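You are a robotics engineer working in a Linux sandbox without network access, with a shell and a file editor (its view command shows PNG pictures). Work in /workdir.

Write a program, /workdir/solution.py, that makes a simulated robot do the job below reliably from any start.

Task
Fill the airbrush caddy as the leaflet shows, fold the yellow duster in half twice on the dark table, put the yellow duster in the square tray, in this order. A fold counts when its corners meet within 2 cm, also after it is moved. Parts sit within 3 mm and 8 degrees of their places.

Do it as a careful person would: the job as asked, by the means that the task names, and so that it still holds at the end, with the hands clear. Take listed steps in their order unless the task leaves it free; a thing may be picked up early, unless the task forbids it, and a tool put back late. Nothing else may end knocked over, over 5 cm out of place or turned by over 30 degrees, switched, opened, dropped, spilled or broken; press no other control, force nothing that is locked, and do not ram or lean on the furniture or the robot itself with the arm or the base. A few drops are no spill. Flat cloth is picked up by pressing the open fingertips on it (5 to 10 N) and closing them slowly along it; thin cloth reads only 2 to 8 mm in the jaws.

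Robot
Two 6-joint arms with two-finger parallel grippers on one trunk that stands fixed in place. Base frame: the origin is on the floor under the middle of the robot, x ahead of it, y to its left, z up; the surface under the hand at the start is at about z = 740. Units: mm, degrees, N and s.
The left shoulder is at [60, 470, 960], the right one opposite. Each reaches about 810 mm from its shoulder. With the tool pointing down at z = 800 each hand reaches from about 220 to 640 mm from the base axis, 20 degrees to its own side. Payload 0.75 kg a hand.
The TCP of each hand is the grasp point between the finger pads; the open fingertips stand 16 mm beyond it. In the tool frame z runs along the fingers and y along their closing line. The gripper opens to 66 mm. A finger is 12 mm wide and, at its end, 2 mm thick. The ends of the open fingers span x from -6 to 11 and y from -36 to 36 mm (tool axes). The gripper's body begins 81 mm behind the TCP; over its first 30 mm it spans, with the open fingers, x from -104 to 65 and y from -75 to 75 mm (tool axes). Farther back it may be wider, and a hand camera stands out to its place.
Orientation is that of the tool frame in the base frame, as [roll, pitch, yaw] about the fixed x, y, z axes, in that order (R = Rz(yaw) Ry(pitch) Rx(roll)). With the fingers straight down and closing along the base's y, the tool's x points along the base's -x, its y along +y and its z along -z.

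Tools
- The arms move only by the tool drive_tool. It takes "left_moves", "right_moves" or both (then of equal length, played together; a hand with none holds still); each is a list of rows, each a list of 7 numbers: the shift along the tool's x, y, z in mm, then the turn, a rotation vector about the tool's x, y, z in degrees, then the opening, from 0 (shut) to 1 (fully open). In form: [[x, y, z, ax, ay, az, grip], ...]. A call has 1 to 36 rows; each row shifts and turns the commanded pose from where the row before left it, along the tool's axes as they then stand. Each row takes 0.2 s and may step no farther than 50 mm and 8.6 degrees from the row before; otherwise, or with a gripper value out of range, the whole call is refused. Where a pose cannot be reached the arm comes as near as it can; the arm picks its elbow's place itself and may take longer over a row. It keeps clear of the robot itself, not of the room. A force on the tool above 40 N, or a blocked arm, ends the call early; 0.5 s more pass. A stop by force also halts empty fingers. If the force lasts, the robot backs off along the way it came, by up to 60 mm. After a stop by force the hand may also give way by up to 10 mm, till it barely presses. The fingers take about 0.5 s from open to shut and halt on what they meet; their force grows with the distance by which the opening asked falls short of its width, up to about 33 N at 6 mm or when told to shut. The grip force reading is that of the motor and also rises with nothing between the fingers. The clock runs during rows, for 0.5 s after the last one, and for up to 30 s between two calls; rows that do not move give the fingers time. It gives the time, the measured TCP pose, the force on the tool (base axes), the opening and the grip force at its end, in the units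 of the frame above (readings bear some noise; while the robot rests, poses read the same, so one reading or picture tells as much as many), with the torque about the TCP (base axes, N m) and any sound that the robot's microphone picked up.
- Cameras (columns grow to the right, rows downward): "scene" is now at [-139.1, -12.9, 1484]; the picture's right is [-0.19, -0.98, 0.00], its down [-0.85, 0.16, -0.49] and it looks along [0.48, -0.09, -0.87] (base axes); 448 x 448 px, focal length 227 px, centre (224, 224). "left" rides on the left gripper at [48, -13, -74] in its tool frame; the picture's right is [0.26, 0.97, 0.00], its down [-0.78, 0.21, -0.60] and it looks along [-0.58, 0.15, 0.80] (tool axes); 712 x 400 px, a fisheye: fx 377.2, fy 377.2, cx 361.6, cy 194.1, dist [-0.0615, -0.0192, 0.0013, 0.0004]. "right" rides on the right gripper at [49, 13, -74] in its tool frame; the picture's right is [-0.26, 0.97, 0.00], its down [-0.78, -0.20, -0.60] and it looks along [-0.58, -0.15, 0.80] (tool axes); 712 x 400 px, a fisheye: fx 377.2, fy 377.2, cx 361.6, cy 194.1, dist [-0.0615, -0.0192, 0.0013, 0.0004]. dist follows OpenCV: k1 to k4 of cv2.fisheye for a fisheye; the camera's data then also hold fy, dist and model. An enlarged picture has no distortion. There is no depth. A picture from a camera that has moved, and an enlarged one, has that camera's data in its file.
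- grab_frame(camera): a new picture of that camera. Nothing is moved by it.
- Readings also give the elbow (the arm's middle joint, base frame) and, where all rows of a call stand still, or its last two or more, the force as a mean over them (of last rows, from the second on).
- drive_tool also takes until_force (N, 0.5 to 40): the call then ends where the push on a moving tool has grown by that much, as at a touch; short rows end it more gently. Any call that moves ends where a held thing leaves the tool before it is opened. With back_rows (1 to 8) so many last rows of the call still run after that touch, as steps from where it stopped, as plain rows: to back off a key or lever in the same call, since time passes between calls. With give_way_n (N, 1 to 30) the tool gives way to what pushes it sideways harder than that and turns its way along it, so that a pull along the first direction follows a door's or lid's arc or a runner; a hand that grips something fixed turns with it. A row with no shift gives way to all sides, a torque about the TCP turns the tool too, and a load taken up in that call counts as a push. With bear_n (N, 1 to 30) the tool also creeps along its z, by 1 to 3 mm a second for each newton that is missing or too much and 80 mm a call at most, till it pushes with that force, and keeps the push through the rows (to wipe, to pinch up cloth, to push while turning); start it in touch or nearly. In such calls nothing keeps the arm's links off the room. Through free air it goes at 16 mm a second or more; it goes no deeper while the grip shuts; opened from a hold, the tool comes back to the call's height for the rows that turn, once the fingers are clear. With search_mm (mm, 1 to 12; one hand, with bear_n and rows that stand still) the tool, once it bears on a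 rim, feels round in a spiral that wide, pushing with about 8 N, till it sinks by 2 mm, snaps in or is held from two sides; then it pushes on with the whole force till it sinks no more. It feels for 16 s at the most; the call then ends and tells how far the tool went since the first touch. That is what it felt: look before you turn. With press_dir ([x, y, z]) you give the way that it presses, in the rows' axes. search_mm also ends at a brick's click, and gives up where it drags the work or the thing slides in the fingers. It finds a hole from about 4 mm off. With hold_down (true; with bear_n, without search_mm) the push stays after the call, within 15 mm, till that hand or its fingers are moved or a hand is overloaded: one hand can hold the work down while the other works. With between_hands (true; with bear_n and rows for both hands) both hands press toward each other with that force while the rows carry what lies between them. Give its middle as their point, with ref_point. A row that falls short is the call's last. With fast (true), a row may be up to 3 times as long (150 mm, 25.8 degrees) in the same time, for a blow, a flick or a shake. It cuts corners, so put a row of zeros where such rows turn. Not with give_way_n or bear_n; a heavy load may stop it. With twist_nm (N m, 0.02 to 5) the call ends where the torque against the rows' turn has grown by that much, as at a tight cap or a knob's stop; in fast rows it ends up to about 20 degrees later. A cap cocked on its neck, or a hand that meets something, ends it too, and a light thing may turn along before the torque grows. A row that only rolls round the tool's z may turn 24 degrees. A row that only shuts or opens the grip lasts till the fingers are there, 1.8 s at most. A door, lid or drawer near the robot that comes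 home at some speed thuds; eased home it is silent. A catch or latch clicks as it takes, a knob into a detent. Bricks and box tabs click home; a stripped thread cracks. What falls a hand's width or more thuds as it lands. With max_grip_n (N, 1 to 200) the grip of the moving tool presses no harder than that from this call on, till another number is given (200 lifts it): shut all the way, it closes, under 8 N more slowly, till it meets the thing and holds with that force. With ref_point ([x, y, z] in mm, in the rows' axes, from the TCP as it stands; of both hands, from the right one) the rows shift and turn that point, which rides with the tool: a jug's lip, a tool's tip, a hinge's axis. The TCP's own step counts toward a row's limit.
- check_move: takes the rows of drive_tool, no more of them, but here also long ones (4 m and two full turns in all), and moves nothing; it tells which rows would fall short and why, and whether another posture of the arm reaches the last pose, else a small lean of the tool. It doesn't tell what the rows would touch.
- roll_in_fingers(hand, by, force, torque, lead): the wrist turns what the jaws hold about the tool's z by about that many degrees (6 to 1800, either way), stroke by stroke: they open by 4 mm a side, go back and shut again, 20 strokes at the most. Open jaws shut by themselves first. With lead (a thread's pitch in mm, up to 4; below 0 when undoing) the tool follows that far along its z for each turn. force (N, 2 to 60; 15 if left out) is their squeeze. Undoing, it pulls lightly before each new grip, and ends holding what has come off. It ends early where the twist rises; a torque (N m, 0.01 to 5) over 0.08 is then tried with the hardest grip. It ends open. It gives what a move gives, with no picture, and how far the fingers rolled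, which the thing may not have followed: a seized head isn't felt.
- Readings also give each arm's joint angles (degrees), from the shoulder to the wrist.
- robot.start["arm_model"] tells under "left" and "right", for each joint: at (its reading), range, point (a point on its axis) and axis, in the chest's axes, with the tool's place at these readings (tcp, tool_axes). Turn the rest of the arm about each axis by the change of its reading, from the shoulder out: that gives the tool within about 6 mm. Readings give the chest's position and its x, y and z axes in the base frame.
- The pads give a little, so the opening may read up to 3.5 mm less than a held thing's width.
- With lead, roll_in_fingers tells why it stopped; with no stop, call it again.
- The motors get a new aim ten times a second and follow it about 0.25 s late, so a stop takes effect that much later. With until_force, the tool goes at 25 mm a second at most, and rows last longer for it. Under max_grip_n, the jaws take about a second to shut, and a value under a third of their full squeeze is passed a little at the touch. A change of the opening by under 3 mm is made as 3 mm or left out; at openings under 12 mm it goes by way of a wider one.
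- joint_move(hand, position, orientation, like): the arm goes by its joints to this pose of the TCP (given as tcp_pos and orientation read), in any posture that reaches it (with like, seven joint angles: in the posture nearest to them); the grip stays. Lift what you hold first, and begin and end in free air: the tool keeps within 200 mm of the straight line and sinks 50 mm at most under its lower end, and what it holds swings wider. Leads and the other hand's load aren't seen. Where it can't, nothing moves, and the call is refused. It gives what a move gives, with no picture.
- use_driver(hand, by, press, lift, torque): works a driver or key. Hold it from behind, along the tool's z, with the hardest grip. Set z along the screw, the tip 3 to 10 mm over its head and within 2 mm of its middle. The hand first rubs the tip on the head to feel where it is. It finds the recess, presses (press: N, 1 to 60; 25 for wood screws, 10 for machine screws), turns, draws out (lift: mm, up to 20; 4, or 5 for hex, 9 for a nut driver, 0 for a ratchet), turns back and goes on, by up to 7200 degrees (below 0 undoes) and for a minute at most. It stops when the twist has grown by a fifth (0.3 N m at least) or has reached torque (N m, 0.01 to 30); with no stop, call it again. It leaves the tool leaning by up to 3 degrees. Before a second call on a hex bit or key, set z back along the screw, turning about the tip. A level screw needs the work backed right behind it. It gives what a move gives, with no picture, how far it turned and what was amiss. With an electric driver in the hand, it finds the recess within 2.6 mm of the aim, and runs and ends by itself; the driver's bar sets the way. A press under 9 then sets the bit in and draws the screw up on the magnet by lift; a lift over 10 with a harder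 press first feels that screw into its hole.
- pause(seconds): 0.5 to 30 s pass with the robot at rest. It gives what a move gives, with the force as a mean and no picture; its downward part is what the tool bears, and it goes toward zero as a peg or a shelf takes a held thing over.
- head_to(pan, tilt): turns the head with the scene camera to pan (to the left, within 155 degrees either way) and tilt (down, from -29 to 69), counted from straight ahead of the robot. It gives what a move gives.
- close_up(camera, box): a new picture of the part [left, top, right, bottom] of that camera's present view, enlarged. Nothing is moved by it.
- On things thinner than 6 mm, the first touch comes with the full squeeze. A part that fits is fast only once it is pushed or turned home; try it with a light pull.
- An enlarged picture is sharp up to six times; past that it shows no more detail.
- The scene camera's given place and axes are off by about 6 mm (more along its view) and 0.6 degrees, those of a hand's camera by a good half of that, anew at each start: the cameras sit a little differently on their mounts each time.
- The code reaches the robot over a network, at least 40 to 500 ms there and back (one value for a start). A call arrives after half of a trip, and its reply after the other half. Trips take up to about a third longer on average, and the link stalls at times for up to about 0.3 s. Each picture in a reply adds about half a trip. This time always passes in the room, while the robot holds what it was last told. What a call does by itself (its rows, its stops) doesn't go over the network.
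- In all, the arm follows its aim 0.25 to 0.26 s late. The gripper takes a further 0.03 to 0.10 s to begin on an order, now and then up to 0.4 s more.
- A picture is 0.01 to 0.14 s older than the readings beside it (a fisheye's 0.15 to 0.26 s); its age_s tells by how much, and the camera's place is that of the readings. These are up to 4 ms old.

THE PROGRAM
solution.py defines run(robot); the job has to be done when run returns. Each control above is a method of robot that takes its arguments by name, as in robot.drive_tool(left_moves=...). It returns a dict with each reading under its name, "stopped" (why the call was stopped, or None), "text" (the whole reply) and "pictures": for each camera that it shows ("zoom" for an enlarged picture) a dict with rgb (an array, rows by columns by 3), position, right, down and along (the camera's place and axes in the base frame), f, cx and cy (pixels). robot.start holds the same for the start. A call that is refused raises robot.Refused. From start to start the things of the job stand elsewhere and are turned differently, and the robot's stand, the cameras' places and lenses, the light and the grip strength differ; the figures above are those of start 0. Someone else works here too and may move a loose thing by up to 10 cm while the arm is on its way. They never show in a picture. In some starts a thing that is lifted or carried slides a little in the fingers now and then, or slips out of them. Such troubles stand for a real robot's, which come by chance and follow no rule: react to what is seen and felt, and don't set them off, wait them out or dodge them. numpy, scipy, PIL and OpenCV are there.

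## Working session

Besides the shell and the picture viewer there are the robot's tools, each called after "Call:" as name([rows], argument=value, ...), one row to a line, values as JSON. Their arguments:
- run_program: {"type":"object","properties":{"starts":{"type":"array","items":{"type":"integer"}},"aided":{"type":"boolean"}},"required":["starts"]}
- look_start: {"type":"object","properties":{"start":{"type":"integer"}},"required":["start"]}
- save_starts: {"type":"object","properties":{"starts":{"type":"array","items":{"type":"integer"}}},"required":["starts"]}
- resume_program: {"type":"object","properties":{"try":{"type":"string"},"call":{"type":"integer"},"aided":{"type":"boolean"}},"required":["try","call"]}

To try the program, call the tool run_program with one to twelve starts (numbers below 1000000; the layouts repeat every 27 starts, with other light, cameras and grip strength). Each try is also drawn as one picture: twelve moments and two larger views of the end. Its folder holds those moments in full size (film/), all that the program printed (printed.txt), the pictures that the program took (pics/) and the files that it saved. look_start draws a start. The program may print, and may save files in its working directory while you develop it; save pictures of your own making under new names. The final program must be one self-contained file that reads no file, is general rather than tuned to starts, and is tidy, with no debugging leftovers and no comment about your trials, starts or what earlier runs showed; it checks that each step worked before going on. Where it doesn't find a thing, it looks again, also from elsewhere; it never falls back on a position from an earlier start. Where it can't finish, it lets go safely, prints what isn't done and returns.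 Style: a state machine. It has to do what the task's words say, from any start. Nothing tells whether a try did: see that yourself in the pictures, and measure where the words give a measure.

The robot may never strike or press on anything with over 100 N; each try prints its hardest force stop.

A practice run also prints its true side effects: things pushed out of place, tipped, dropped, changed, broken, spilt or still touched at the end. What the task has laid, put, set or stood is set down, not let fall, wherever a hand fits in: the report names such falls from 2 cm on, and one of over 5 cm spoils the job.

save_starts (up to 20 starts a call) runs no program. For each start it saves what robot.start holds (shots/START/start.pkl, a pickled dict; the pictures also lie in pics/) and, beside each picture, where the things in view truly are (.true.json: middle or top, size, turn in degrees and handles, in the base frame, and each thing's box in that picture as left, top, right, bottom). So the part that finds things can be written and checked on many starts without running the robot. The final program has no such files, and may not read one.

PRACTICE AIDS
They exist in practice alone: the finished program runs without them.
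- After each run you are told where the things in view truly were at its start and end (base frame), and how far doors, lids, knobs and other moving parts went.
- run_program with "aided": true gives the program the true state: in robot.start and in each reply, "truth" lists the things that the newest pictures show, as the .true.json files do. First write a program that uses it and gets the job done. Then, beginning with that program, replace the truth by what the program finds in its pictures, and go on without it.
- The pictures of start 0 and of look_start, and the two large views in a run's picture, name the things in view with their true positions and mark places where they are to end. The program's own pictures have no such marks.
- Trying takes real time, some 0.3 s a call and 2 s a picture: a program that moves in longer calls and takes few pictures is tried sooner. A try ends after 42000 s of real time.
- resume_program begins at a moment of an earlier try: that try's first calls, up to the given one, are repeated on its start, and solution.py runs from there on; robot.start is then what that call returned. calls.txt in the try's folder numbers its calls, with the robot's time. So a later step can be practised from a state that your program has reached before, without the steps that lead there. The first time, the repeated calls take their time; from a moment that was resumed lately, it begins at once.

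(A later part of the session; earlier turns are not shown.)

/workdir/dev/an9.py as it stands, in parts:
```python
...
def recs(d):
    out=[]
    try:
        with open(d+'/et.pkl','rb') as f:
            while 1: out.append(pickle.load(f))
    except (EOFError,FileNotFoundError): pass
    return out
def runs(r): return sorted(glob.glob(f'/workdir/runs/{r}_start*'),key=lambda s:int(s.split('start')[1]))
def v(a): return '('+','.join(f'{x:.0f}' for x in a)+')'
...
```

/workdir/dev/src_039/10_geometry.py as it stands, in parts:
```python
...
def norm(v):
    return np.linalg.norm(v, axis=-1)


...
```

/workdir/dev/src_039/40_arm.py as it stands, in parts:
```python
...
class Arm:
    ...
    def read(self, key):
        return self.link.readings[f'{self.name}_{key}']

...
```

Call:
run_program(starts=[5853,5885,5904,5917,5949,5978,6010,6040,6068,6099,6105,6135], aided=true)

```text
start 5853: the program ran to its end; ended at 439 s after 177 calls; force stops 0; side effects: none; picture: runs/040_start5853/film.png
truly, at the start (base frame, mm): airbrush middle [334.0, 358.0, 751.0], turned 14.0 degrees; red paint bottle middle [292.0, 48.0, 781.0], turned -133.0 degrees; yellow paint bottle middle [380.0, 257.0, 781.0], turned -73.0 degrees; blue paint bottle middle [314.0, 147.0, 781.0], turned 77.0 degrees; green paint bottle middle [492.0, 371.0, 752.0], turned 0.0 degrees; cleaner bottle middle [399.0, 126.0, 784.0], turned 5.0 degrees; large colour cup middle [505.0, -98.0, 756.0], turned -148.0 degrees; small colour cup middle [389.0, 190.0, 763.0], turned -154.0 degrees; moisture trap middle [454.0, 240.0, 772.0], turned 170.0 degrees; brass hose coupler middle [433.0, 330.0, 765.0], turned 128.0 degrees; nozzle pot middle [329.0, 234.0, 764.0],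 turned 174.0 degrees; needle oil bottle middle [453.0, 84.0, 771.0], turned -76.0 degrees; yellow duster middle [422.0, -124.0, 741.0], its own corners [[555.0, -260.0, 741.0], [559.0, 0.0, 741.0], [296.0, 7.0, 741.0], [292.0, -253.0, 741.0]], 100% lying open; dark table top [500.0, -100.0, 740.0], turned -90.0 degrees; square tray top [421.0, -395.0, 744.0], turned 90.0 degrees; airbrush project board middle [461.0, 190.0, 745.0], turned -90.0 degrees
truly, at the end (base frame, mm): airbrush middle [334.0, 358.0, 751.0], turned 14.0 degrees; red paint bottle middle [292.0, 48.0, 781.0], turned -133.0 degrees; yellow paint bottle middle [380.0, 257.0, 781.0], turned -73.0 degrees; blue paint bottle middle [314.0, 147.0, 781.0], turned 77.0 degrees; green paint bottle middle [492.0, 371.0, 752.0], turned 0.0 degrees; cleaner bottle middle [399.0, 126.0, 784.0], turned 5.0 degrees; large colour cup middle [556.0, 288.0, 774.0], turned 143.0 degrees; small colour cup middle [389.0, 190.0, 763.0], turned -154.0 degrees; moisture trap middle [454.0, 240.0, 772.0], turned 170.0 degrees; brass hose coupler middle [433.0, 330.0, 765.0], turned 128.0 degrees; nozzle pot middle [329.0, 234.0, 764.0], turned 174.0 degrees; needle oil bottle middle [453.0, 84.0, 771.0], turned -76.0 degrees; yellow duster middle [427.0, -407.0, 750.0], its own corners [[368.0, -336.0, 745.0], [374.0, -338.0, 747.0], [376.0, -339.0, 749.0], [371.0, -347.0, 745.0]], 27% lying open; dark table top [500.0, -100.0, 740.0], turned -90.0 degrees; square tray top [421.0, -395.0, 744.0], turned 90.0 degrees; square tray middle [421.0, -395.0, 751.0], turned -90.0 degrees
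Not done: the airbrush is not in the caddy; the moisture trap is not in the caddy; the small colour cup is not in the caddy; the large colour cup is not in the caddy; the needle oil bottle is not in the caddy; the nozzle pot is not in the caddy; the brass hose coupler is not in the caddy; the cleaner bottle is not in the caddy; the green paint bottle is not in the caddy; the blue paint bottle is not in the caddy; the yellow paint bottle is not in the caddy; the red paint bottle is not in the caddy

start 5885: the program ran to its end; ended at 472 s after 207 calls; force stops 0; side effects: none; picture: runs/040_start5885/film.png
truly, at the start (base frame, mm): airbrush middle [417.0, 230.0, 756.0], turned -90.0 degrees; red paint bottle middle [573.0, 12.0, 772.0], turned -130.0 degrees; yellow paint bottle middle [621.0, 388.0, 781.0], turned 115.0 degrees; blue paint bottle middle [528.0, 238.0, 781.0], turned 51.0 degrees; green paint bottle middle [486.0, 429.0, 752.0], turned 178.0 degrees; cleaner bottle middle [415.0, 341.0, 784.0], turned 108.0 degrees; small colour cup middle [360.0, 271.0, 753.0], turned -69.0 degrees; moisture trap middle [548.0, 283.0, 772.0], turned 30.0 degrees; brass hose coupler middle [491.0, 186.0, 765.0], turned -95.0 degrees; nozzle pot middle [519.0, 327.0, 764.0], turned 64.0 degrees; needle oil bottle middle [421.0, 118.0, 771.0], turned 38.0 degrees; yellow duster middle [534.0, -97.0, 741.0], its own corners [[667.0, -233.0, 741.0], [671.0, 27.0, 741.0], [408.0, 35.0, 741.0], [404.0, -225.0, 741.0]], 100% lying open; dark table top [600.0, -50.0, 740.0], turned -90.0 degrees; square tray top [521.0, -345.0, 744.0], turned 90.0 degrees; airbrush project board middle [561.0, 240.0, 745.0], turned -90.0 degrees; airbrush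 caddy middle [652.0, 240.0, 760.0], turned -90.0 degrees
truly, at the end (base frame, mm): airbrush middle [417.0, 230.0, 756.0], turned -90.0 degrees; red paint bottle middle [701.0, 284.0, 790.0], turned -119.0 degrees; yellow paint bottle middle [621.0, 388.0, 781.0], turned 115.0 degrees; blue paint bottle middle [528.0, 238.0, 781.0], turned 50.0 degrees; green paint bottle middle [486.0, 429.0, 752.0], turned 178.0 degrees; cleaner bottle middle [415.0, 341.0, 784.0], turned 108.0 degrees; large colour cup middle [582.0, 94.0, 765.0], turned -2.0 degrees; small colour cup middle [360.0, 271.0, 753.0], turned -69.0 degrees; moisture trap middle [548.0, 283.0, 772.0], turned 30.0 degrees; brass hose coupler middle [491.0, 186.0, 765.0], turned -95.0 degrees; nozzle pot middle [519.0, 327.0, 764.0], turned 64.0 degrees; needle oil bottle middle [421.0, 118.0, 771.0], turned 38.0 degrees; yellow duster middle [517.0, -338.0, 750.0], its own corners [[460.0, -269.0, 747.0], [456.0, -287.0, 747.0], [448.0, -291.0, 748.0], [443.0, -284.0, 747.0]], 28% lying open; dark table top [600.0, -50.0, 740.0], turned -90.0 degrees; square tray top [521.0, -345.0, 744.0], turned 90.0 degrees; square tray middle [521.0, -345.0, 751.0], turned -90.0 degrees
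Not done: the airbrush is not in the caddy; the moisture trap is not in the caddy; the small colour cup is not in the caddy; the large colour cup is not in the caddy; the needle oil bottle is not in the caddy; the nozzle pot is not in the caddy; the brass hose coupler is not in the caddy; the cleaner bottle is not in the caddy; the green paint bottle is not in the caddy; the blue paint bottle is not in the caddy; the yellow paint bottle is not in the caddy; the red paint bottle is not in the caddy

start 5904: the program ran to its end; ended at 447 s after 209 calls; force stops 0; side effects: none; picture: runs/040_start5904/film.png
truly, at the start (base frame, mm): airbrush middle [317.0, 330.0, 756.0], turned -90.0 degrees; red paint bottle middle [480.0, 44.0, 772.0], turned -36.0 degrees; yellow paint bottle middle [273.0, 446.0, 771.0], turned -77.0 degrees; blue paint bottle middle [278.0, 490.0, 771.0], turned 6.0 degrees; green paint bottle middle [381.0, 398.0, 781.0], turned -90.0 degrees; cleaner bottle middle [395.0, 286.0, 784.0], turned 175.0 degrees; large colour cup middle [421.0, 218.0, 765.0], turned -87.0 degrees; moisture trap middle [450.0, 417.0, 772.0], turned -36.0 degrees; brass hose coupler middle [301.0, 208.0, 765.0], turned 42.0 degrees; needle oil bottle middle [323.0, 489.0, 771.0], turned -45.0 degrees; yellow duster middle [422.0, 27.0, 741.0], its own corners [[555.0, -110.0, 741.0], [559.0, 151.0, 741.0], [296.0, 158.0, 741.0], [292.0, -103.0, 741.0]], 100% lying open; dark table top [499.0, 50.0, 740.0], turned -90.0 degrees; square tray top [421.0, -245.0, 744.0], turned 90.0 degrees; airbrush project board middle [461.0, 340.0, 745.0], turned -90.0 degrees; caddy leaflet middle [648.0, -99.0, 885.0], turned -89.0 degrees;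 airbrush caddy middle [552.0, 340.0, 760.0], turned -90.0 degrees
truly, at the end (base frame, mm): airbrush middle [317.0, 330.0, 756.0], turned -90.0 degrees; red paint bottle middle [601.0, 383.0, 790.0], turned -6.0 degrees; yellow paint bottle middle [273.0, 446.0, 771.0], turned -77.0 degrees; blue paint bottle middle [278.0, 490.0, 771.0], turned 6.0 degrees; green paint bottle middle [381.0, 398.0, 781.0], turned -90.0 degrees; cleaner bottle middle [395.0, 286.0, 784.0], turned 175.0 degrees; large colour cup middle [421.0, 218.0, 765.0], turned -87.0 degrees; moisture trap middle [450.0, 417.0, 772.0], turned -36.0 degrees; brass hose coupler middle [301.0, 208.0, 765.0], turned 42.0 degrees; needle oil bottle middle [323.0, 489.0, 771.0], turned -45.0 degrees; yellow duster middle [411.0, -39.0, 745.0], its own corners [[337.0, -96.0, 741.0], [345.0, -97.0, 744.0], [346.0, -85.0, 745.0], [350.0, -94.0, 741.0]], 27% lying open; dark table top [499.0, 50.0, 740.0], turned -90.0 degrees; square tray top [421.0, -245.0, 744.0], turned 90.0 degrees; airbrush project board middle [461.0, 340.0, 745.0], turned -90.0 degrees; airbrush caddy middle [552.0, 340.0, 760.0], turned -90.0 degrees; square tray middle [421.0, -245.0, 751.0], turned -90.0 degrees
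Not done: a pose is out of reach; the airbrush is not in the caddy; the moisture trap is not in the caddy; the small colour cup is not in the caddy; the large colour cup is not in the caddy; the needle oil bottle is not in the caddy; the nozzle pot is not in the caddy; the brass hose coupler is not in the caddy; the cleaner bottle is not in the caddy; the green paint bottle is not in the caddy; the blue paint bottle is not in the caddy; the yellow paint bottle is not in the caddy; the red paint bottle is not in the caddy

start 5917: the program ran to its end; ended at 579 s after 264 calls; force stops 0; side effects: none; picture: runs/040_start5917/film.png
truly, at the start (base frame, mm): airbrush middle [317.0, 230.0, 756.0], turned -90.0 degrees; red paint bottle middle [498.0, 13.0, 772.0], turned -20.0 degrees; yellow paint bottle middle [405.0, 8.0, 772.0], turned 119.0 degrees; blue paint bottle middle [423.0, 69.0, 772.0], turned 170.0 degrees; green paint bottle middle [265.0, 248.0, 771.0], turned -6.0 degrees; cleaner bottle middle [322.0, 115.0, 784.0], turned 62.0 degrees; large colour cup middle [412.0, 200.0, 765.0], turned 35.0 degrees; small colour cup middle [266.0, 77.0, 753.0], turned 106.0 degrees; moisture trap middle [327.0, 406.0, 762.0], turned -132.0 degrees; brass hose coupler middle [356.0, 4.0, 756.0], turned 89.0 degrees; nozzle pot middle [404.0, 150.0, 764.0], turned -168.0 degrees; needle oil bottle middle [458.0, 404.0, 761.0], turned -77.0 degrees; yellow duster middle [422.0, -74.0, 741.0], its own corners [[555.0, -210.0, 741.0], [559.0, 50.0, 741.0], [296.0, 57.0, 741.0], [292.0, -203.0, 741.0]], 100% lying open; dark table top [500.0, -50.0, 740.0], turned -90.0 degrees; square tray top [421.0, -345.0, 744.0], turned 90.0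 degrees; airbrush project board middle [461.0, 240.0, 745.0], turned -90.0 degrees
truly, at the end (base frame, mm): airbrush middle [317.0, 230.0, 756.0], turned -90.0 degrees; red paint bottle middle [602.0, 283.0, 790.0], turned 9.0 degrees; yellow paint bottle middle [602.0, 236.0, 790.0], turned 149.0 degrees; blue paint bottle middle [601.0, 188.0, 790.0], turned -150.0 degrees; green paint bottle middle [265.0, 248.0, 771.0], turned -6.0 degrees; cleaner bottle middle [322.0, 115.0, 784.0], turned 62.0 degrees; large colour cup middle [412.0, 200.0, 765.0], turned 35.0 degrees; small colour cup middle [556.0, 294.0, 772.0], turned 146.0 degrees; moisture trap middle [327.0, 406.0, 762.0], turned -132.0 degrees; brass hose coupler middle [556.0, 216.0, 774.0], turned 102.0 degrees; nozzle pot middle [404.0, 150.0, 764.0], turned -168.0 degrees; needle oil bottle middle [458.0, 404.0, 761.0], turned -77.0 degrees; yellow duster middle [425.0, -359.0, 751.0], its own corners [[365.0, -293.0, 746.0], [367.0, -295.0, 748.0], [366.0, -299.0, 750.0], [366.0, -300.0, 745.0]], 25% lying open; dark table top [500.0, -50.0, 740.0], turned -90.0 degrees; square tray top [421.0, -345.0, 744.0], turned 90.0 degrees; square tray middle [421.0, -345.0, 751.0], turned -90.0 degrees
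Not done: the airbrush is not in the caddy; the moisture trap is not in the caddy; the small colour cup is not in the caddy; the large colour cup is not in the caddy; the needle oil bottle is not in the caddy; the nozzle pot is not in the caddy; the brass hose coupler is not in the caddy; the cleaner bottle is not in the caddy; the green paint bottle is not in the caddy; the blue paint bottle is not in the caddy; the yellow paint bottle is not in the caddy; the red paint bottle is not in the caddy

start 5949: the program ran to its end; ended at 594 s after 314 calls; force stops 0; side effects: none; picture: runs/040_start5949/film.png
truly, at the start (base frame, mm): airbrush middle [367.0, 280.0, 756.0], turned -90.0 degrees; red paint bottle middle [457.0, 20.0, 772.0], turned -84.0 degrees; yellow paint bottle middle [348.0, 454.0, 771.0], turned 22.0 degrees; blue paint bottle middle [578.0, 48.0, 772.0], turned 101.0 degrees; green paint bottle middle [343.0, 403.0, 781.0], turned -169.0 degrees; cleaner bottle middle [441.0, 305.0, 784.0], turned 92.0 degrees; large colour cup middle [458.0, 417.0, 765.0], turned -55.0 degrees; small colour cup middle [389.0, 62.0, 754.0], turned -71.0 degrees; moisture trap middle [430.0, 216.0, 772.0], turned 159.0 degrees; nozzle pot middle [439.0, 364.0, 764.0], turned -116.0 degrees; needle oil bottle middle [527.0, 462.0, 748.0], turned 0.0 degrees; yellow duster middle [472.0, -24.0, 741.0], its own corners [[605.0, -160.0, 741.0], [609.0, 100.0, 741.0], [346.0, 107.0, 741.0], [342.0, -153.0, 741.0]], 100% lying open; dark table top [550.0, 0.0, 740.0], turned -90.0 degrees; square tray top [471.0, -295.0, 744.0], turned 90.0 degrees; airbrush project board middle [511.0, 290.0, 745.0], turned -90.0 degrees; airbrush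 caddy middle [602.0, 290.0, 760.0], turned -90.0 degrees
truly, at the end (base frame, mm): airbrush middle [368.0, 280.0, 756.0], turned -90.0 degrees; red paint bottle middle [654.0, 331.0, 790.0], turned -44.0 degrees; yellow paint bottle middle [348.0, 454.0, 771.0], turned 22.0 degrees; blue paint bottle middle [653.0, 238.0, 790.0], turned 101.0 degrees; green paint bottle middle [344.0, 403.0, 781.0], turned -169.0 degrees; cleaner bottle middle [442.0, 305.0, 784.0], turned 92.0 degrees; large colour cup middle [459.0, 417.0, 765.0], turned -55.0 degrees; small colour cup middle [609.0, 343.0, 772.0], turned -31.0 degrees; moisture trap middle [431.0, 216.0, 772.0], turned 159.0 degrees; nozzle pot middle [440.0, 364.0, 764.0], turned -116.0 degrees; needle oil bottle middle [527.0, 462.0, 748.0], turned 0.0 degrees; yellow duster middle [476.0, -299.0, 750.0], its own corners [[399.0, -252.0, 745.0], [401.0, -247.0, 746.0], [411.0, -245.0, 747.0], [406.0, -262.0, 745.0]], 26% lying open; dark table top [550.0, 0.0, 740.0], turned -90.0 degrees; square tray top [471.0, -295.0, 744.0], turned 90.0 degrees; square tray middle [471.0, -295.0, 751.0], turned -90.0 degrees; airbrush project board middle [512.0, 290.0, 745.0], turned -90.0 degrees
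Not done: the airbrush is not in the caddy; the moisture trap is not in the caddy; the small colour cup is not in the caddy; the large colour cup is not in the caddy; the needle oil bottle is not in the caddy; the nozzle pot is not in the caddy; the brass hose coupler is not in the caddy; the cleaner bottle is not in the caddy; the green paint bottle is not in the caddy; the blue paint bottle is not in the caddy; the yellow paint bottle is not in the caddy; the red paint bottle is not in the caddy

start 5978: the program ran to its end; ended at 615 s after 261 calls; force stops 0; side effects: none; picture: runs/040_start5978/film.png
truly, at the start (base frame, mm): airbrush middle [417.0, 280.0, 756.0], turned -90.0 degrees; red paint bottle middle [481.0, 341.0, 781.0], turned -172.0 degrees; yellow paint bottle middle [540.0, 427.0, 781.0], turned -89.0 degrees; blue paint bottle middle [514.0, 163.0, 781.0], turned -106.0 degrees; green paint bottle middle [473.0, 277.0, 781.0], turned 43.0 degrees; cleaner bottle middle [402.0, 422.0, 784.0], turned -4.0 degrees; large colour cup middle [415.0, 141.0, 765.0], turned 93.0 degrees; small colour cup middle [359.0, 381.0, 748.0], turned -90.0 degrees; moisture trap middle [545.0, 377.0, 772.0], turned 58.0 degrees; brass hose coupler middle [589.0, 28.0, 756.0], turned -141.0 degrees; nozzle pot middle [364.0, 314.0, 754.0], turned 160.0 degrees; needle oil bottle middle [553.0, 79.0, 762.0], turned -44.0 degrees; yellow duster middle [522.0, -24.0, 741.0], its own corners [[655.0, -160.0, 741.0], [659.0, 100.0, 741.0], [396.0, 107.0, 741.0], [392.0, -153.0, 741.0]], 100% lying open; dark table top [600.0, 0.0, 740.0], turned -90.0 degrees; square tray top [521.0, -295.0, 744.0], turned 90.0 degrees; airbrush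 project board middle [561.0, 290.0, 745.0], turned -90.0 degrees
truly, at the end (base frame, mm): airbrush middle [417.0, 280.0, 756.0], turned -90.0 degrees; red paint bottle middle [481.0, 341.0, 781.0], turned -172.0 degrees; yellow paint bottle middle [540.0, 427.0, 781.0], turned -89.0 degrees; blue paint bottle middle [514.0, 163.0, 781.0], turned -106.0 degrees; green paint bottle middle [473.0, 277.0, 781.0], turned 43.0 degrees; cleaner bottle middle [402.0, 422.0, 784.0], turned -4.0 degrees; large colour cup middle [656.0, 388.0, 774.0], turned 123.0 degrees; small colour cup middle [359.0, 381.0, 748.0], turned -90.0 degrees; moisture trap middle [545.0, 377.0, 772.0], turned 58.0 degrees; nozzle pot middle [364.0, 314.0, 754.0], turned 160.0 degrees; needle oil bottle middle [656.0, 188.0, 780.0], turned -46.0 degrees; yellow duster middle [467.0, -84.0, 745.0], its own corners [[398.0, -144.0, 741.0], [399.0, -144.0, 743.0], [404.0, -145.0, 745.0], [411.0, -142.0, 741.0]], 28% lying open; dark table top [600.0, 0.0, 740.0], turned -90.0 degrees; square tray top [521.0, -295.0, 744.0], turned 90.0 degrees; square tray middle [521.0, -295.0, 751.0], turned -90.0 degrees
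Not done: a pose is out of reach; the airbrush is not in the caddy; the moisture trap is not in the caddy; the small colour cup is not in the caddy; the large colour cup is not in the caddy; the needle oil bottle is not in the caddy; the nozzle pot is not in the caddy; the brass hose coupler is not in the caddy; the cleaner bottle is not in the caddy; the green paint bottle is not in the caddy; the blue paint bottle is not in the caddy; the yellow paint bottle is not in the caddy; the red paint bottle is not in the caddy

start 6010: the program ran to its end; ended at 682 s after 275 calls; force stops 0; side effects: none; picture: runs/040_start6010/film.png
truly, at the start (base frame, mm): airbrush middle [367.0, 180.0, 756.0], turned -90.0 degrees; red paint bottle middle [464.0, 151.0, 781.0], turned 56.0 degrees; yellow paint bottle middle [417.0, 138.0, 781.0], turned 158.0 degrees; blue paint bottle middle [484.0, 235.0, 781.0], turned -47.0 degrees; green paint bottle middle [324.0, -27.0, 771.0], turned -138.0 degrees; cleaner bottle middle [439.0, -40.0, 775.0], turned 8.0 degrees; large colour cup middle [359.0, 323.0, 765.0], turned 8.0 degrees; small colour cup middle [427.0, 87.0, 763.0], turned -70.0 degrees; moisture trap middle [458.0, -87.0, 763.0], turned -7.0 degrees; brass hose coupler middle [474.0, 354.0, 755.0], turned 0.0 degrees; nozzle pot middle [462.0, 294.0, 764.0], turned 111.0 degrees; needle oil bottle middle [313.0, 296.0, 761.0], turned -18.0 degrees; yellow duster middle [476.0, -143.0, 741.0], its own corners [[611.0, -278.0, 741.0], [611.0, -18.0, 741.0], [349.0, -14.0, 741.0], [348.0, -274.0, 741.0]], 100% lying open; dark table top [550.0, -100.0, 740.0], turned -90.0 degrees; square tray top [471.0, -395.0, 744.0], turned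 90.0 degrees; airbrush project board middle [511.0, 190.0, 745.0], turned -90.0 degrees
truly, at the end (base frame, mm): airbrush middle [367.0, 180.0, 756.0], turned -90.0 degrees; red paint bottle middle [464.0, 151.0, 781.0], turned 56.0 degrees; yellow paint bottle middle [417.0, 138.0, 781.0], turned 158.0 degrees; blue paint bottle middle [484.0, 235.0, 781.0], turned -47.0 degrees; green paint bottle middle [652.0, 92.0, 790.0], turned -38.0 degrees; cleaner bottle middle [651.0, 284.0, 793.0], turned -179.0 degrees; large colour cup middle [359.0, 323.0, 765.0], turned 8.0 degrees; small colour cup middle [427.0, 87.0, 763.0], turned -70.0 degrees; moisture trap middle [606.0, 204.0, 781.0], turned 102.0 degrees; brass hose coupler middle [474.0, 354.0, 755.0], turned 0.0 degrees; nozzle pot middle [462.0, 294.0, 764.0], turned 111.0 degrees; needle oil bottle middle [313.0, 296.0, 761.0], turned -18.0 degrees; yellow duster middle [465.0, -404.0, 750.0], its own corners [[398.0, -342.0, 747.0], [385.0, -364.0, 745.0], [389.0, -364.0, 747.0], [404.0, -354.0, 745.0]], 27% lying open; dark table top [550.0, -100.0, 740.0], turned -90.0 degrees; square tray top [471.0, -395.0, 744.0], turned 90.0 degrees; square tray middle [471.0, -395.0, 751.0], turned -90.0 degrees
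Not done: the airbrush is not in the caddy; the moisture trap is not in the caddy; the small colour cup is not in the caddy; the large colour cup is not in the caddy; the needle oil bottle is not in the caddy; the nozzle pot is not in the caddy; the brass hose coupler is not in the caddy; the cleaner bottle is not in the caddy; the green paint bottle is not in the caddy; the blue paint bottle is not in the caddy; the yellow paint bottle is not in the caddy; the red paint bottle is not in the caddy

start 6040: the program ran to its end; ended at 494 s after 203 calls; force stops 0; side effects: none; picture: runs/040_start6040/film.png
truly, at the start (base frame, mm): airbrush middle [417.0, 180.0, 756.0], turned -90.0 degrees; red paint bottle middle [465.0, 139.0, 781.0], turned 94.0 degrees; yellow paint bottle middle [445.0, 298.0, 781.0], turned 5.0 degrees; blue paint bottle middle [528.0, 315.0, 781.0], turned -70.0 degrees; green paint bottle middle [413.0, 371.0, 752.0], turned -1.0 degrees; cleaner bottle middle [535.0, 138.0, 784.0], turned -141.0 degrees; large colour cup middle [410.0, 56.0, 765.0], turned 92.0 degrees; small colour cup middle [509.0, 227.0, 763.0], turned 170.0 degrees; moisture trap middle [584.0, -71.0, 763.0], turned -74.0 degrees; nozzle pot middle [516.0, -22.0, 755.0], turned 132.0 degrees; needle oil bottle middle [553.0, 356.0, 761.0], turned -17.0 degrees; yellow duster middle [522.0, -124.0, 741.0], its own corners [[655.0, -260.0, 741.0], [659.0, 0.0, 741.0], [396.0, 7.0, 741.0], [392.0, -253.0, 741.0]], 100% lying open; dark table top [600.0, -100.0, 740.0], turned -90.0 degrees; square tray top [521.0, -395.0, 744.0], turned 90.0 degrees; airbrush project board middle [561.0, 190.0, 745.0], turned -90.0 degrees; airbrush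 caddy middle [652.0, 190.0, 760.0], turned -90.0 degrees
truly, at the end (base frame, mm): airbrush middle [417.0, 180.0, 756.0], turned -90.0 degrees; red paint bottle middle [465.0, 139.0, 781.0], turned 94.0 degrees; yellow paint bottle middle [445.0, 298.0, 781.0], turned 5.0 degrees; blue paint bottle middle [528.0, 315.0, 781.0], turned -71.0 degrees; green paint bottle middle [413.0, 371.0, 752.0], turned -1.0 degrees; cleaner bottle middle [535.0, 138.0, 784.0], turned -141.0 degrees; large colour cup middle [410.0, 56.0, 765.0], turned 92.0 degrees; small colour cup middle [509.0, 227.0, 763.0], turned 170.0 degrees; moisture trap middle [480.0, 90.0, 772.0], turned -84.0 degrees; brass hose coupler middle [524.0, 59.0, 765.0], turned -93.0 degrees; nozzle pot middle [656.0, 127.0, 773.0], turned 82.0 degrees; needle oil bottle middle [553.0, 356.0, 761.0], turned -17.0 degrees; yellow duster middle [461.0, -109.0, 745.0], its own corners [[382.0, -152.0, 741.0], [405.0, -169.0, 743.0], [398.0, -171.0, 743.0], [398.0, -174.0, 741.0]], 30% lying open; dark table top [600.0, -100.0, 740.0], turned -90.0 degrees; square tray top [521.0, -395.0, 744.0], turned 90.0 degrees; square tray middle [521.0, -395.0, 751.0], turned -90.0 degrees
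Not done: a pose is out of reach; the airbrush is not in the caddy; the moisture trap is not in the caddy; the small colour cup is not in the caddy; the large colour cup is not in the caddy; the needle oil bottle is not in the caddy; the nozzle pot is not in the caddy; the brass hose coupler is not in the caddy; the cleaner bottle is not in the caddy; the green paint bottle is not in the caddy; the blue paint bottle is not in the caddy; the yellow paint bottle is not in the caddy; the red paint bottle is not in the caddy

start 6068: the program ran to its end; ended at 516 s after 233 calls; force stops 0; side effects: none; picture: runs/040_start6068/film.png
truly, at the start (base frame, mm): airbrush middle [317.0, 129.0, 753.0], turned 63.0 degrees; red paint bottle middle [397.0, 170.0, 781.0], turned -97.0 degrees; yellow paint bottle middle [309.0, 319.0, 781.0], turned 121.0 degrees; blue paint bottle middle [444.0, 280.0, 781.0], turned -140.0 degrees; green paint bottle middle [267.0, 267.0, 771.0], turned 22.0 degrees; cleaner bottle middle [453.0, -23.0, 775.0], turned -22.0 degrees; large colour cup middle [339.0, 254.0, 765.0], turned -85.0 degrees; small colour cup middle [443.0, 59.0, 754.0], turned -114.0 degrees; moisture trap middle [338.0, 367.0, 772.0], turned -84.0 degrees; brass hose coupler middle [266.0, 409.0, 755.0], turned -58.0 degrees; needle oil bottle middle [404.0, 270.0, 771.0], turned 70.0 degrees; yellow duster middle [422.0, -23.0, 741.0], its own corners [[555.0, -160.0, 741.0], [559.0, 101.0, 741.0], [296.0, 108.0, 741.0], [292.0, -153.0, 741.0]], 100% lying open; dark table top [499.0, 0.0, 740.0], turned -90.0 degrees; square tray top [421.0, -295.0, 744.0], turned 90.0 degrees; airbrush project board middle [461.0, 290.0, 745.0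], turned -90.0 degrees; airbrush caddy middle [552.0, 290.0, 760.0], turned -90.0 degrees
truly, at the end (base frame, mm): airbrush middle [500.0, 291.0, 765.0], turned -90.0 degrees; red paint bottle middle [397.0, 170.0, 781.0], turned -97.0 degrees; yellow paint bottle middle [309.0, 319.0, 781.0], turned 121.0 degrees; blue paint bottle middle [444.0, 280.0, 781.0], turned -140.0 degrees; green paint bottle middle [267.0, 267.0, 771.0], turned 22.0 degrees; cleaner bottle middle [602.0, 384.0, 793.0], turned 18.0 degrees; large colour cup middle [339.0, 254.0, 765.0], turned -85.0 degrees; small colour cup middle [555.0, 345.0, 772.0], turned -80.0 degrees; moisture trap middle [338.0, 367.0, 772.0], turned -84.0 degrees; brass hose coupler middle [266.0, 409.0, 755.0], turned -58.0 degrees; needle oil bottle middle [404.0, 270.0, 771.0], turned 70.0 degrees; yellow duster middle [422.0, -297.0, 749.0], its own corners [[354.0, -235.0, 745.0], [356.0, -237.0, 747.0], [358.0, -241.0, 749.0], [358.0, -248.0, 745.0]], 26% lying open; dark table top [499.0, 0.0, 740.0], turned -90.0 degrees; square tray top [421.0, -295.0, 744.0], turned 90.0 degrees; square tray middle [421.0, -295.0, 751.0], turned -90.0 degrees; airbrush project board middle [461.0, 290.0, 745.0], turned -90.0 degrees
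Not done: the airbrush is not in the caddy; the moisture trap is not in the caddy; the small colour cup is not in the caddy; the large colour cup is not in the caddy; the needle oil bottle is not in the caddy; the nozzle pot is not in the caddy; the brass hose coupler is not in the caddy; the cleaner bottle is not in the caddy; the green paint bottle is not in the caddy; the blue paint bottle is not in the caddy; the yellow paint bottle is not in the caddy; the red paint bottle is not in the caddy

start 6099: the program ran to its end; ended at 598 s after 248 calls; force stops 0; side effects: none; picture: runs/040_start6099/film.png
truly, at the start (base frame, mm): airbrush middle [317.0, 180.0, 756.0], turned -90.0 degrees; red paint bottle middle [427.0, 132.0, 781.0], turned -63.0 degrees; yellow paint bottle middle [469.0, 354.0, 771.0], turned 58.0 degrees; blue paint bottle middle [437.0, -37.0, 772.0], turned 44.0 degrees; green paint bottle middle [370.0, 223.0, 781.0], turned 1.0 degrees; cleaner bottle middle [410.0, 73.0, 784.0], turned -161.0 degrees; large colour cup middle [376.0, -98.0, 756.0], turned 178.0 degrees; small colour cup middle [393.0, 356.0, 753.0], turned 79.0 degrees; moisture trap middle [360.0, 313.0, 772.0], turned -162.0 degrees; nozzle pot middle [516.0, -30.0, 755.0], turned 117.0 degrees; needle oil bottle middle [268.0, 172.0, 761.0], turned 7.0 degrees; yellow duster middle [422.0, -124.0, 741.0], its own corners [[555.0, -260.0, 741.0], [559.0, 0.0, 741.0], [296.0, 7.0, 741.0], [292.0, -253.0, 741.0]], 100% lying open; dark table top [500.0, -100.0, 740.0], turned -90.0 degrees; square tray top [421.0, -395.0, 744.0], turned 90.0 degrees; airbrush project board middle [461.0, 190.0, 745.0], turned -90.0 degrees; airbrush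 caddy middle [552.0, 190.0, 760.0], turned -90.0 degrees
truly, at the end (base frame, mm): airbrush middle [317.0, 180.0, 756.0], turned -90.0 degrees; red paint bottle middle [427.0, 132.0, 781.0], turned -63.0 degrees; yellow paint bottle middle [469.0, 354.0, 771.0], turned 58.0 degrees; blue paint bottle middle [602.0, 138.0, 790.0], turned 75.0 degrees; green paint bottle middle [370.0, 223.0, 781.0], turned 1.0 degrees; cleaner bottle middle [410.0, 73.0, 784.0], turned -161.0 degrees; large colour cup middle [556.0, 287.0, 774.0], turned -2.0 degrees; small colour cup middle [393.0, 356.0, 753.0], turned 79.0 degrees; moisture trap middle [360.0, 313.0, 772.0], turned -162.0 degrees; nozzle pot middle [555.0, 128.0, 773.0], turned 87.0 degrees; needle oil bottle middle [268.0, 172.0, 761.0], turned 7.0 degrees; yellow duster middle [427.0, -396.0, 750.0], its own corners [[365.0, -331.0, 745.0], [366.0, -331.0, 747.0], [365.0, -334.0, 749.0], [370.0, -344.0, 745.0]], 26% lying open; dark table top [500.0, -100.0, 740.0], turned -90.0 degrees; square tray top [421.0, -395.0, 744.0], turned 90.0 degrees; square tray middle [421.0, -395.0, 751.0], turned -90.0 degrees
Not done: the airbrush is not in the caddy; the moisture trap is not in the caddy; the small colour cup is not in the caddy; the large colour cup is not in the caddy; the needle oil bottle is not in the caddy; the nozzle pot is not in the caddy; the brass hose coupler is not in the caddy; the cleaner bottle is not in the caddy; the green paint bottle is not in the caddy; the blue paint bottle is not in the caddy; the yellow paint bottle is not in the caddy; the red paint bottle is not in the caddy

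start 6105: the program ran to its end; ended at 623 s after 230 calls; force stops 0; side effects: none; picture: runs/040_start6105/film.png
truly, at the start (base frame, mm): airbrush middle [342.0, 180.0, 756.0], turned -97.0 degrees; red paint bottle middle [504.0, -108.0, 772.0], turned 118.0 degrees; yellow paint bottle middle [496.0, 88.0, 781.0], turned 78.0 degrees; blue paint bottle middle [468.0, 14.0, 781.0], turned -123.0 degrees; green paint bottle middle [348.0, 11.0, 781.0], turned -152.0 degrees; cleaner bottle middle [342.0, -49.0, 775.0], turned -89.0 degrees; large colour cup middle [475.0, 307.0, 758.0], turned -17.0 degrees; small colour cup middle [407.0, 123.0, 763.0], turned -8.0 degrees; moisture trap middle [488.0, 134.0, 772.0], turned -47.0 degrees; brass hose coupler middle [425.0, 196.0, 765.0], turned 23.0 degrees; nozzle pot middle [444.0, -72.0, 755.0], turned -129.0 degrees; needle oil bottle middle [318.0, 76.0, 761.0], turned 23.0 degrees; yellow duster middle [472.0, -174.0, 741.0], its own corners [[605.0, -310.0, 741.0], [609.0, -50.0, 741.0], [346.0, -43.0, 741.0], [342.0, -303.0, 741.0]], 100% lying open; dark table top [550.0, -150.0, 740.0], turned -90.0 degrees; square tray top [471.0, -445.0, 744.0], turned 90.0 degrees; airbrush project board middle [511.0, 140.0, 745.0], turned -90.0 degrees
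truly, at the end (base frame, mm): airbrush middle [342.0, 180.0, 756.0], turned -97.0 degrees; red paint bottle middle [652.0, 182.0, 790.0], turned 178.0 degrees; yellow paint bottle middle [496.0, 88.0, 781.0], turned 78.0 degrees; blue paint bottle middle [468.0, 14.0, 781.0], turned -123.0 degrees; green paint bottle middle [348.0, 11.0, 781.0], turned -152.0 degrees; cleaner bottle middle [652.0, 233.0, 793.0], turned 34.0 degrees; large colour cup middle [475.0, 307.0, 758.0], turned -17.0 degrees; small colour cup middle [407.0, 123.0, 763.0], turned -8.0 degrees; moisture trap middle [488.0, 134.0, 772.0], turned -47.0 degrees; brass hose coupler middle [425.0, 196.0, 765.0], turned 23.0 degrees; nozzle pot middle [605.0, 77.0, 773.0], turned -38.0 degrees; needle oil bottle middle [318.0, 76.0, 761.0], turned 23.0 degrees; yellow duster middle [468.0, -441.0, 750.0], its own corners [[397.0, -385.0, 746.0], [392.0, -412.0, 747.0], [402.0, -394.0, 752.0], [402.0, -395.0, 745.0]], 26% lying open; dark table top [550.0, -150.0, 740.0], turned -90.0 degrees; square tray top [471.0, -445.0, 744.0], turned 90.0 degrees; square tray middle [471.0, -445.0, 751.0], turned -90.0 degrees
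Not done: the airbrush is not in the caddy; the moisture trap is not in the caddy; the small colour cup is not in the caddy; the large colour cup is not in the caddy; the needle oil bottle is not in the caddy; the nozzle pot is not in the caddy; the brass hose coupler is not in the caddy; the cleaner bottle is not in the caddy; the green paint bottle is not in the caddy; the blue paint bottle is not in the caddy; the yellow paint bottle is not in the caddy; the red paint bottle is not in the caddy

start 6135: the program ran to its end; ended at 559 s after 238 calls; force stops 0; side effects: none; picture: runs/040_start6135/film.png
truly, at the start (base frame, mm): airbrush middle [293.0, 366.0, 761.0], turned 73.0 degrees; red paint bottle middle [468.0, 473.0, 752.0], turned -178.0 degrees; yellow paint bottle middle [521.0, 456.0, 771.0], turned 176.0 degrees; blue paint bottle middle [302.0, 251.0, 781.0], turned -114.0 degrees; green paint bottle middle [545.0, 77.0, 773.0], turned 147.0 degrees; cleaner bottle middle [433.0, 314.0, 784.0], turned -84.0 degrees; large colour cup middle [316.0, 142.0, 765.0], turned 34.0 degrees; small colour cup middle [380.0, 417.0, 763.0], turned 47.0 degrees; moisture trap middle [420.0, 482.0, 750.0], turned -2.0 degrees; brass hose coupler middle [350.0, 211.0, 765.0], turned -103.0 degrees; nozzle pot middle [394.0, 57.0, 755.0], turned -60.0 degrees; needle oil bottle middle [421.0, -42.0, 762.0], turned 143.0 degrees; yellow duster middle [422.0, -23.0, 741.0], its own corners [[555.0, -160.0, 741.0], [559.0, 101.0, 741.0], [296.0, 108.0, 741.0], [292.0, -153.0, 741.0]], 100% lying open; dark table top [499.0, 0.0, 740.0], turned -90.0 degrees; square tray top [421.0, -295.0, 744.0], turned 90.0 degrees; airbrush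 project board middle [461.0, 290.0, 745.0], turned -90.0 degrees
truly, at the end (base frame, mm): airbrush middle [293.0, 366.0, 761.0], turned 73.0 degrees; red paint bottle middle [468.0, 473.0, 752.0], turned -178.0 degrees; yellow paint bottle middle [521.0, 456.0, 771.0], turned 176.0 degrees; blue paint bottle middle [302.0, 251.0, 781.0], turned -114.0 degrees; green paint bottle middle [602.0, 192.0, 790.0], turned 177.0 degrees; cleaner bottle middle [433.0, 314.0, 784.0], turned -84.0 degrees; large colour cup middle [556.0, 389.0, 774.0], turned 74.0 degrees; small colour cup middle [380.0, 417.0, 763.0], turned 47.0 degrees; moisture trap middle [420.0, 482.0, 750.0], turned -2.0 degrees; brass hose coupler middle [350.0, 211.0, 765.0], turned -103.0 degrees; nozzle pot middle [556.0, 228.0, 773.0], turned -80.0 degrees; needle oil bottle middle [555.0, 188.0, 780.0], turned -177.0 degrees; yellow duster middle [424.0, -290.0, 749.0], its own corners [[361.0, -223.0, 745.0], [360.0, -224.0, 747.0], [354.0, -238.0, 749.0], [367.0, -236.0, 745.0]], 28% lying open; dark table top [499.0, 0.0, 740.0], turned -90.0 degrees; square tray top [421.0, -295.0, 744.0], turned 90.0 degrees; square tray middle [421.0, -295.0, 751.0], turned -90.0 degrees
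Not done: the airbrush is not in the caddy; the moisture trap is not in the caddy; the small colour cup is not in the caddy; the large colour cup is not in the caddy; the needle oil bottle is not in the caddy; the nozzle pot is not in the caddy; the brass hose coupler is not in the caddy; the cleaner bottle is not in the caddy; the green paint bottle is not in the caddy; the blue paint bottle is not in the caddy; the yellow paint bottle is not in the caddy; the red paint bottle is not in the caddy
```

```bash
cd /workdir/dev; cat > an20.py <<'EOF'
from an9 import *
for pat in sys.argv[1].split(','):
  for d in runs(pat):
    R=recs(d); L=open(d+'/notes.txt').read().split('\n')
    if not R: print(d[-14:],'none'); continue
    P=R[0]['P']; out=[]; a=0
    f=lambda k:P[k[:-1]][int(k[-1])] if k[-1].isdigit() and k[:-1] in P and isinstance(P[k[:-1]],tuple) else P[k]
    for r in R:
        c=r['c']; t=r['tag']
        if c is None: continue
        if t=='half': out.append(f"half n{v((c[2]-c[1])[:2])} f{v((c[3]-c[0])[:2])}")
        if t=='2 before': e=r['extra']['edges'][0]; out.append(f"e{v((e-c[1])[:2])}")
        if t=='3 laid':
            y=r['T'][1][:3,1]; a=np.arctan2(y[1],y[0]); a=(a+np.pi)%np.pi-np.pi
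        Rm=np.array([[np.cos(a),np.sin(a)],[-np.sin(a),np.cos(a)]]); g=lambda k:v(Rm@(c[k]-c[0])[:2])
        if t=='3 laid': out.append(f"tip{v(Rm@(r['tips'][1]-c[0])[:2])} j{r['jaws'][1]}")
        if t in('2 left','quarter','stowed','rumpled'):
            o=f"{t.split()[-1][0].upper()} {g(3)}{g(1)}{g(2)} ALL {np.linalg.norm(c[:,None]-c,axis=-1).max():.0f}"
            if not out or o!=out[-1]: out.append(o)
    print('==',d[-4:],*[f'{k}={f(k)}' for k in sys.argv[2].split(',') if k],*dict.fromkeys([l.split('] ',1)[1][8:60] for l in L if ('TROUBLE' in l and 'fill' not in l) or 'CRASH' in l])); print('   ',' | '.join(out))
EOF
python an20.py 040 rise4,force4,opening4,stroke,stroking; python rect.py quarter 040 2.5
```

```text
== 5853 rise4=(3.2, 2) force4=4 opening4=44 stroke=(40, 66) stroking=1.5
    half n(5,3) f(-8,8) | e(-1,58) | L (13,3)(2,7)(4,10) ALL 13 | Q (13,3)(1,5)(3,3) ALL 13 | tip(97,52) j3.3 | S (11,3)(2,6)(3,8) ALL 11
== 5885 rise4=(1.6, 1) force4=4 opening4=44 stroke=(40, 66) stroking=1.5 stow a pose is out of reach
    half n(6,-2) f(-6,2) | e(-2,59) | L (17,-18)(15,-5)(11,-2) ALL 25 | Q (16,-20)(13,-5)(12,-13) ALL 26 | tip(107,61) j3.0
== 5904 rise4=(3.2, 2) force4=5 opening4=34 stroke=(40, 66) stroking=1.5 stow a pose is out of reach
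    half n(10,8) f(-2,13) | e(4,57) | L (13,2)(7,4)(9,18) ALL 20 | Q (13,2)(9,-1)(9,12) ALL 16 | Q (13,2)(9,-1)(9,11) ALL 15
== 5917 rise4=(3.2, 2) force4=4 opening4=44 stroke=(28, 60) stroking=1.5
    half n(8,5) f(-1,15) | e(0,61) | L (12,3)(4,4)(7,7) ALL 12 | Q (12,4)(4,4)(9,1) ALL 13 | tip(89,56) j3.4 | S (7,1)(2,2)(6,1) ALL 7
== 5949 rise4=(1.6, 1) force4=4 opening4=44 stroke=(28, 60) stroking=1.5
    half n(5,9) f(-9,8) | e(-3,62) | L (13,4)(-3,2)(0,13) ALL 16 | Q (12,3)(-3,-1)(-2,6) ALL 16 | tip(79,73) j3.4 | S (10,7)(-5,2)(-7,12) ALL 18
== 5978 rise4=(3.2, 2) force4=5 opening4=34 stroke=(28, 60) stroking=1.5 stow a pose is out of reach
    half n(8,5) f(-4,13) | e(3,58) | L (13,3)(0,3)(3,4) ALL 13 | Q (13,3)(1,1)(5,0) ALL 13 | Q (13,3)(1,0)(6,-1) ALL 13 | Q (13,3)(1,1)(5,-1) ALL 13
== 6010 rise4=(3.2, 2) force4=4 opening4=44 stroke=(40, 66) stroking=3.5
    half n(9,2) f(0,12) | e(2,59) | e(4,74) | L (14,1)(17,-15)(19,-5) ALL 23 | Q (14,2)(15,-12)(22,-11) ALL 28 | tip(88,74) j3.4 | S (12,6)(22,-13)(22,-9) ALL 26
== 6040 rise4=(1.6, 1) force4=4 opening4=44 stroke=(40, 66) stroking=3.5 stow a pose is out of reach
    half n(2,-2) f(-11,-7) | e(-4,58) | L (17,-21)(22,-11)(15,-8) ALL 27 | Q (18,-21)(25,-14)(18,-17) ALL 29 | Q (16,-21)(24,-15)(17,-18) ALL 28 | Q (16,-22)(23,-16)(17,-19) ALL 28
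== 6068 rise4=(3.2, 2) force4=5 opening4=34 stroke=(40, 66) stroking=3.5
    half n(4,7) f(-7,8) | e(-2,58) | L (13,3)(2,5)(6,6) ALL 13 | Q (13,3)(3,2)(7,1) ALL 13 | tip(97,68) j3.6 | S (13,4)(2,2)(6,4) ALL 14
== 6099 rise4=(3.2, 2) force4=4 opening4=44 stroke=(28, 60) stroking=3.5
    half n(8,6) f(-3,16) | e(3,57) | L (12,4)(1,1)(2,4) ALL 13 | Q (12,4)(0,1)(2,-1) ALL 13 | tip(101,56) j3.1 | S (13,5)(-0,1)(3,0) ALL 14
== 6105 rise4=(1.6, 1) force4=4 opening4=44 stroke=(28, 60) stroking=3.5
    half n(7,5) f(-7,9) | e(2,56) | L (14,0)(8,1)(5,14) ALL 17 | Q (15,1)(32,-3)(12,6) ALL 34 | tip(93,77) j3.2 | S (10,5)(27,-5)(9,5) ALL 27
== 6135 rise4=(3.2, 2) force4=5 opening4=34 stroke=(28, 60) stroking=3.5
    half n(4,7) f(-7,8) | e(-1,62) | L (13,3)(1,4)(4,5) ALL 13 | Q (13,4)(0,1)(3,2) ALL 14 | tip(108,61) j5.6 | S (13,6)(1,-1)(15,-7) ALL 17
```

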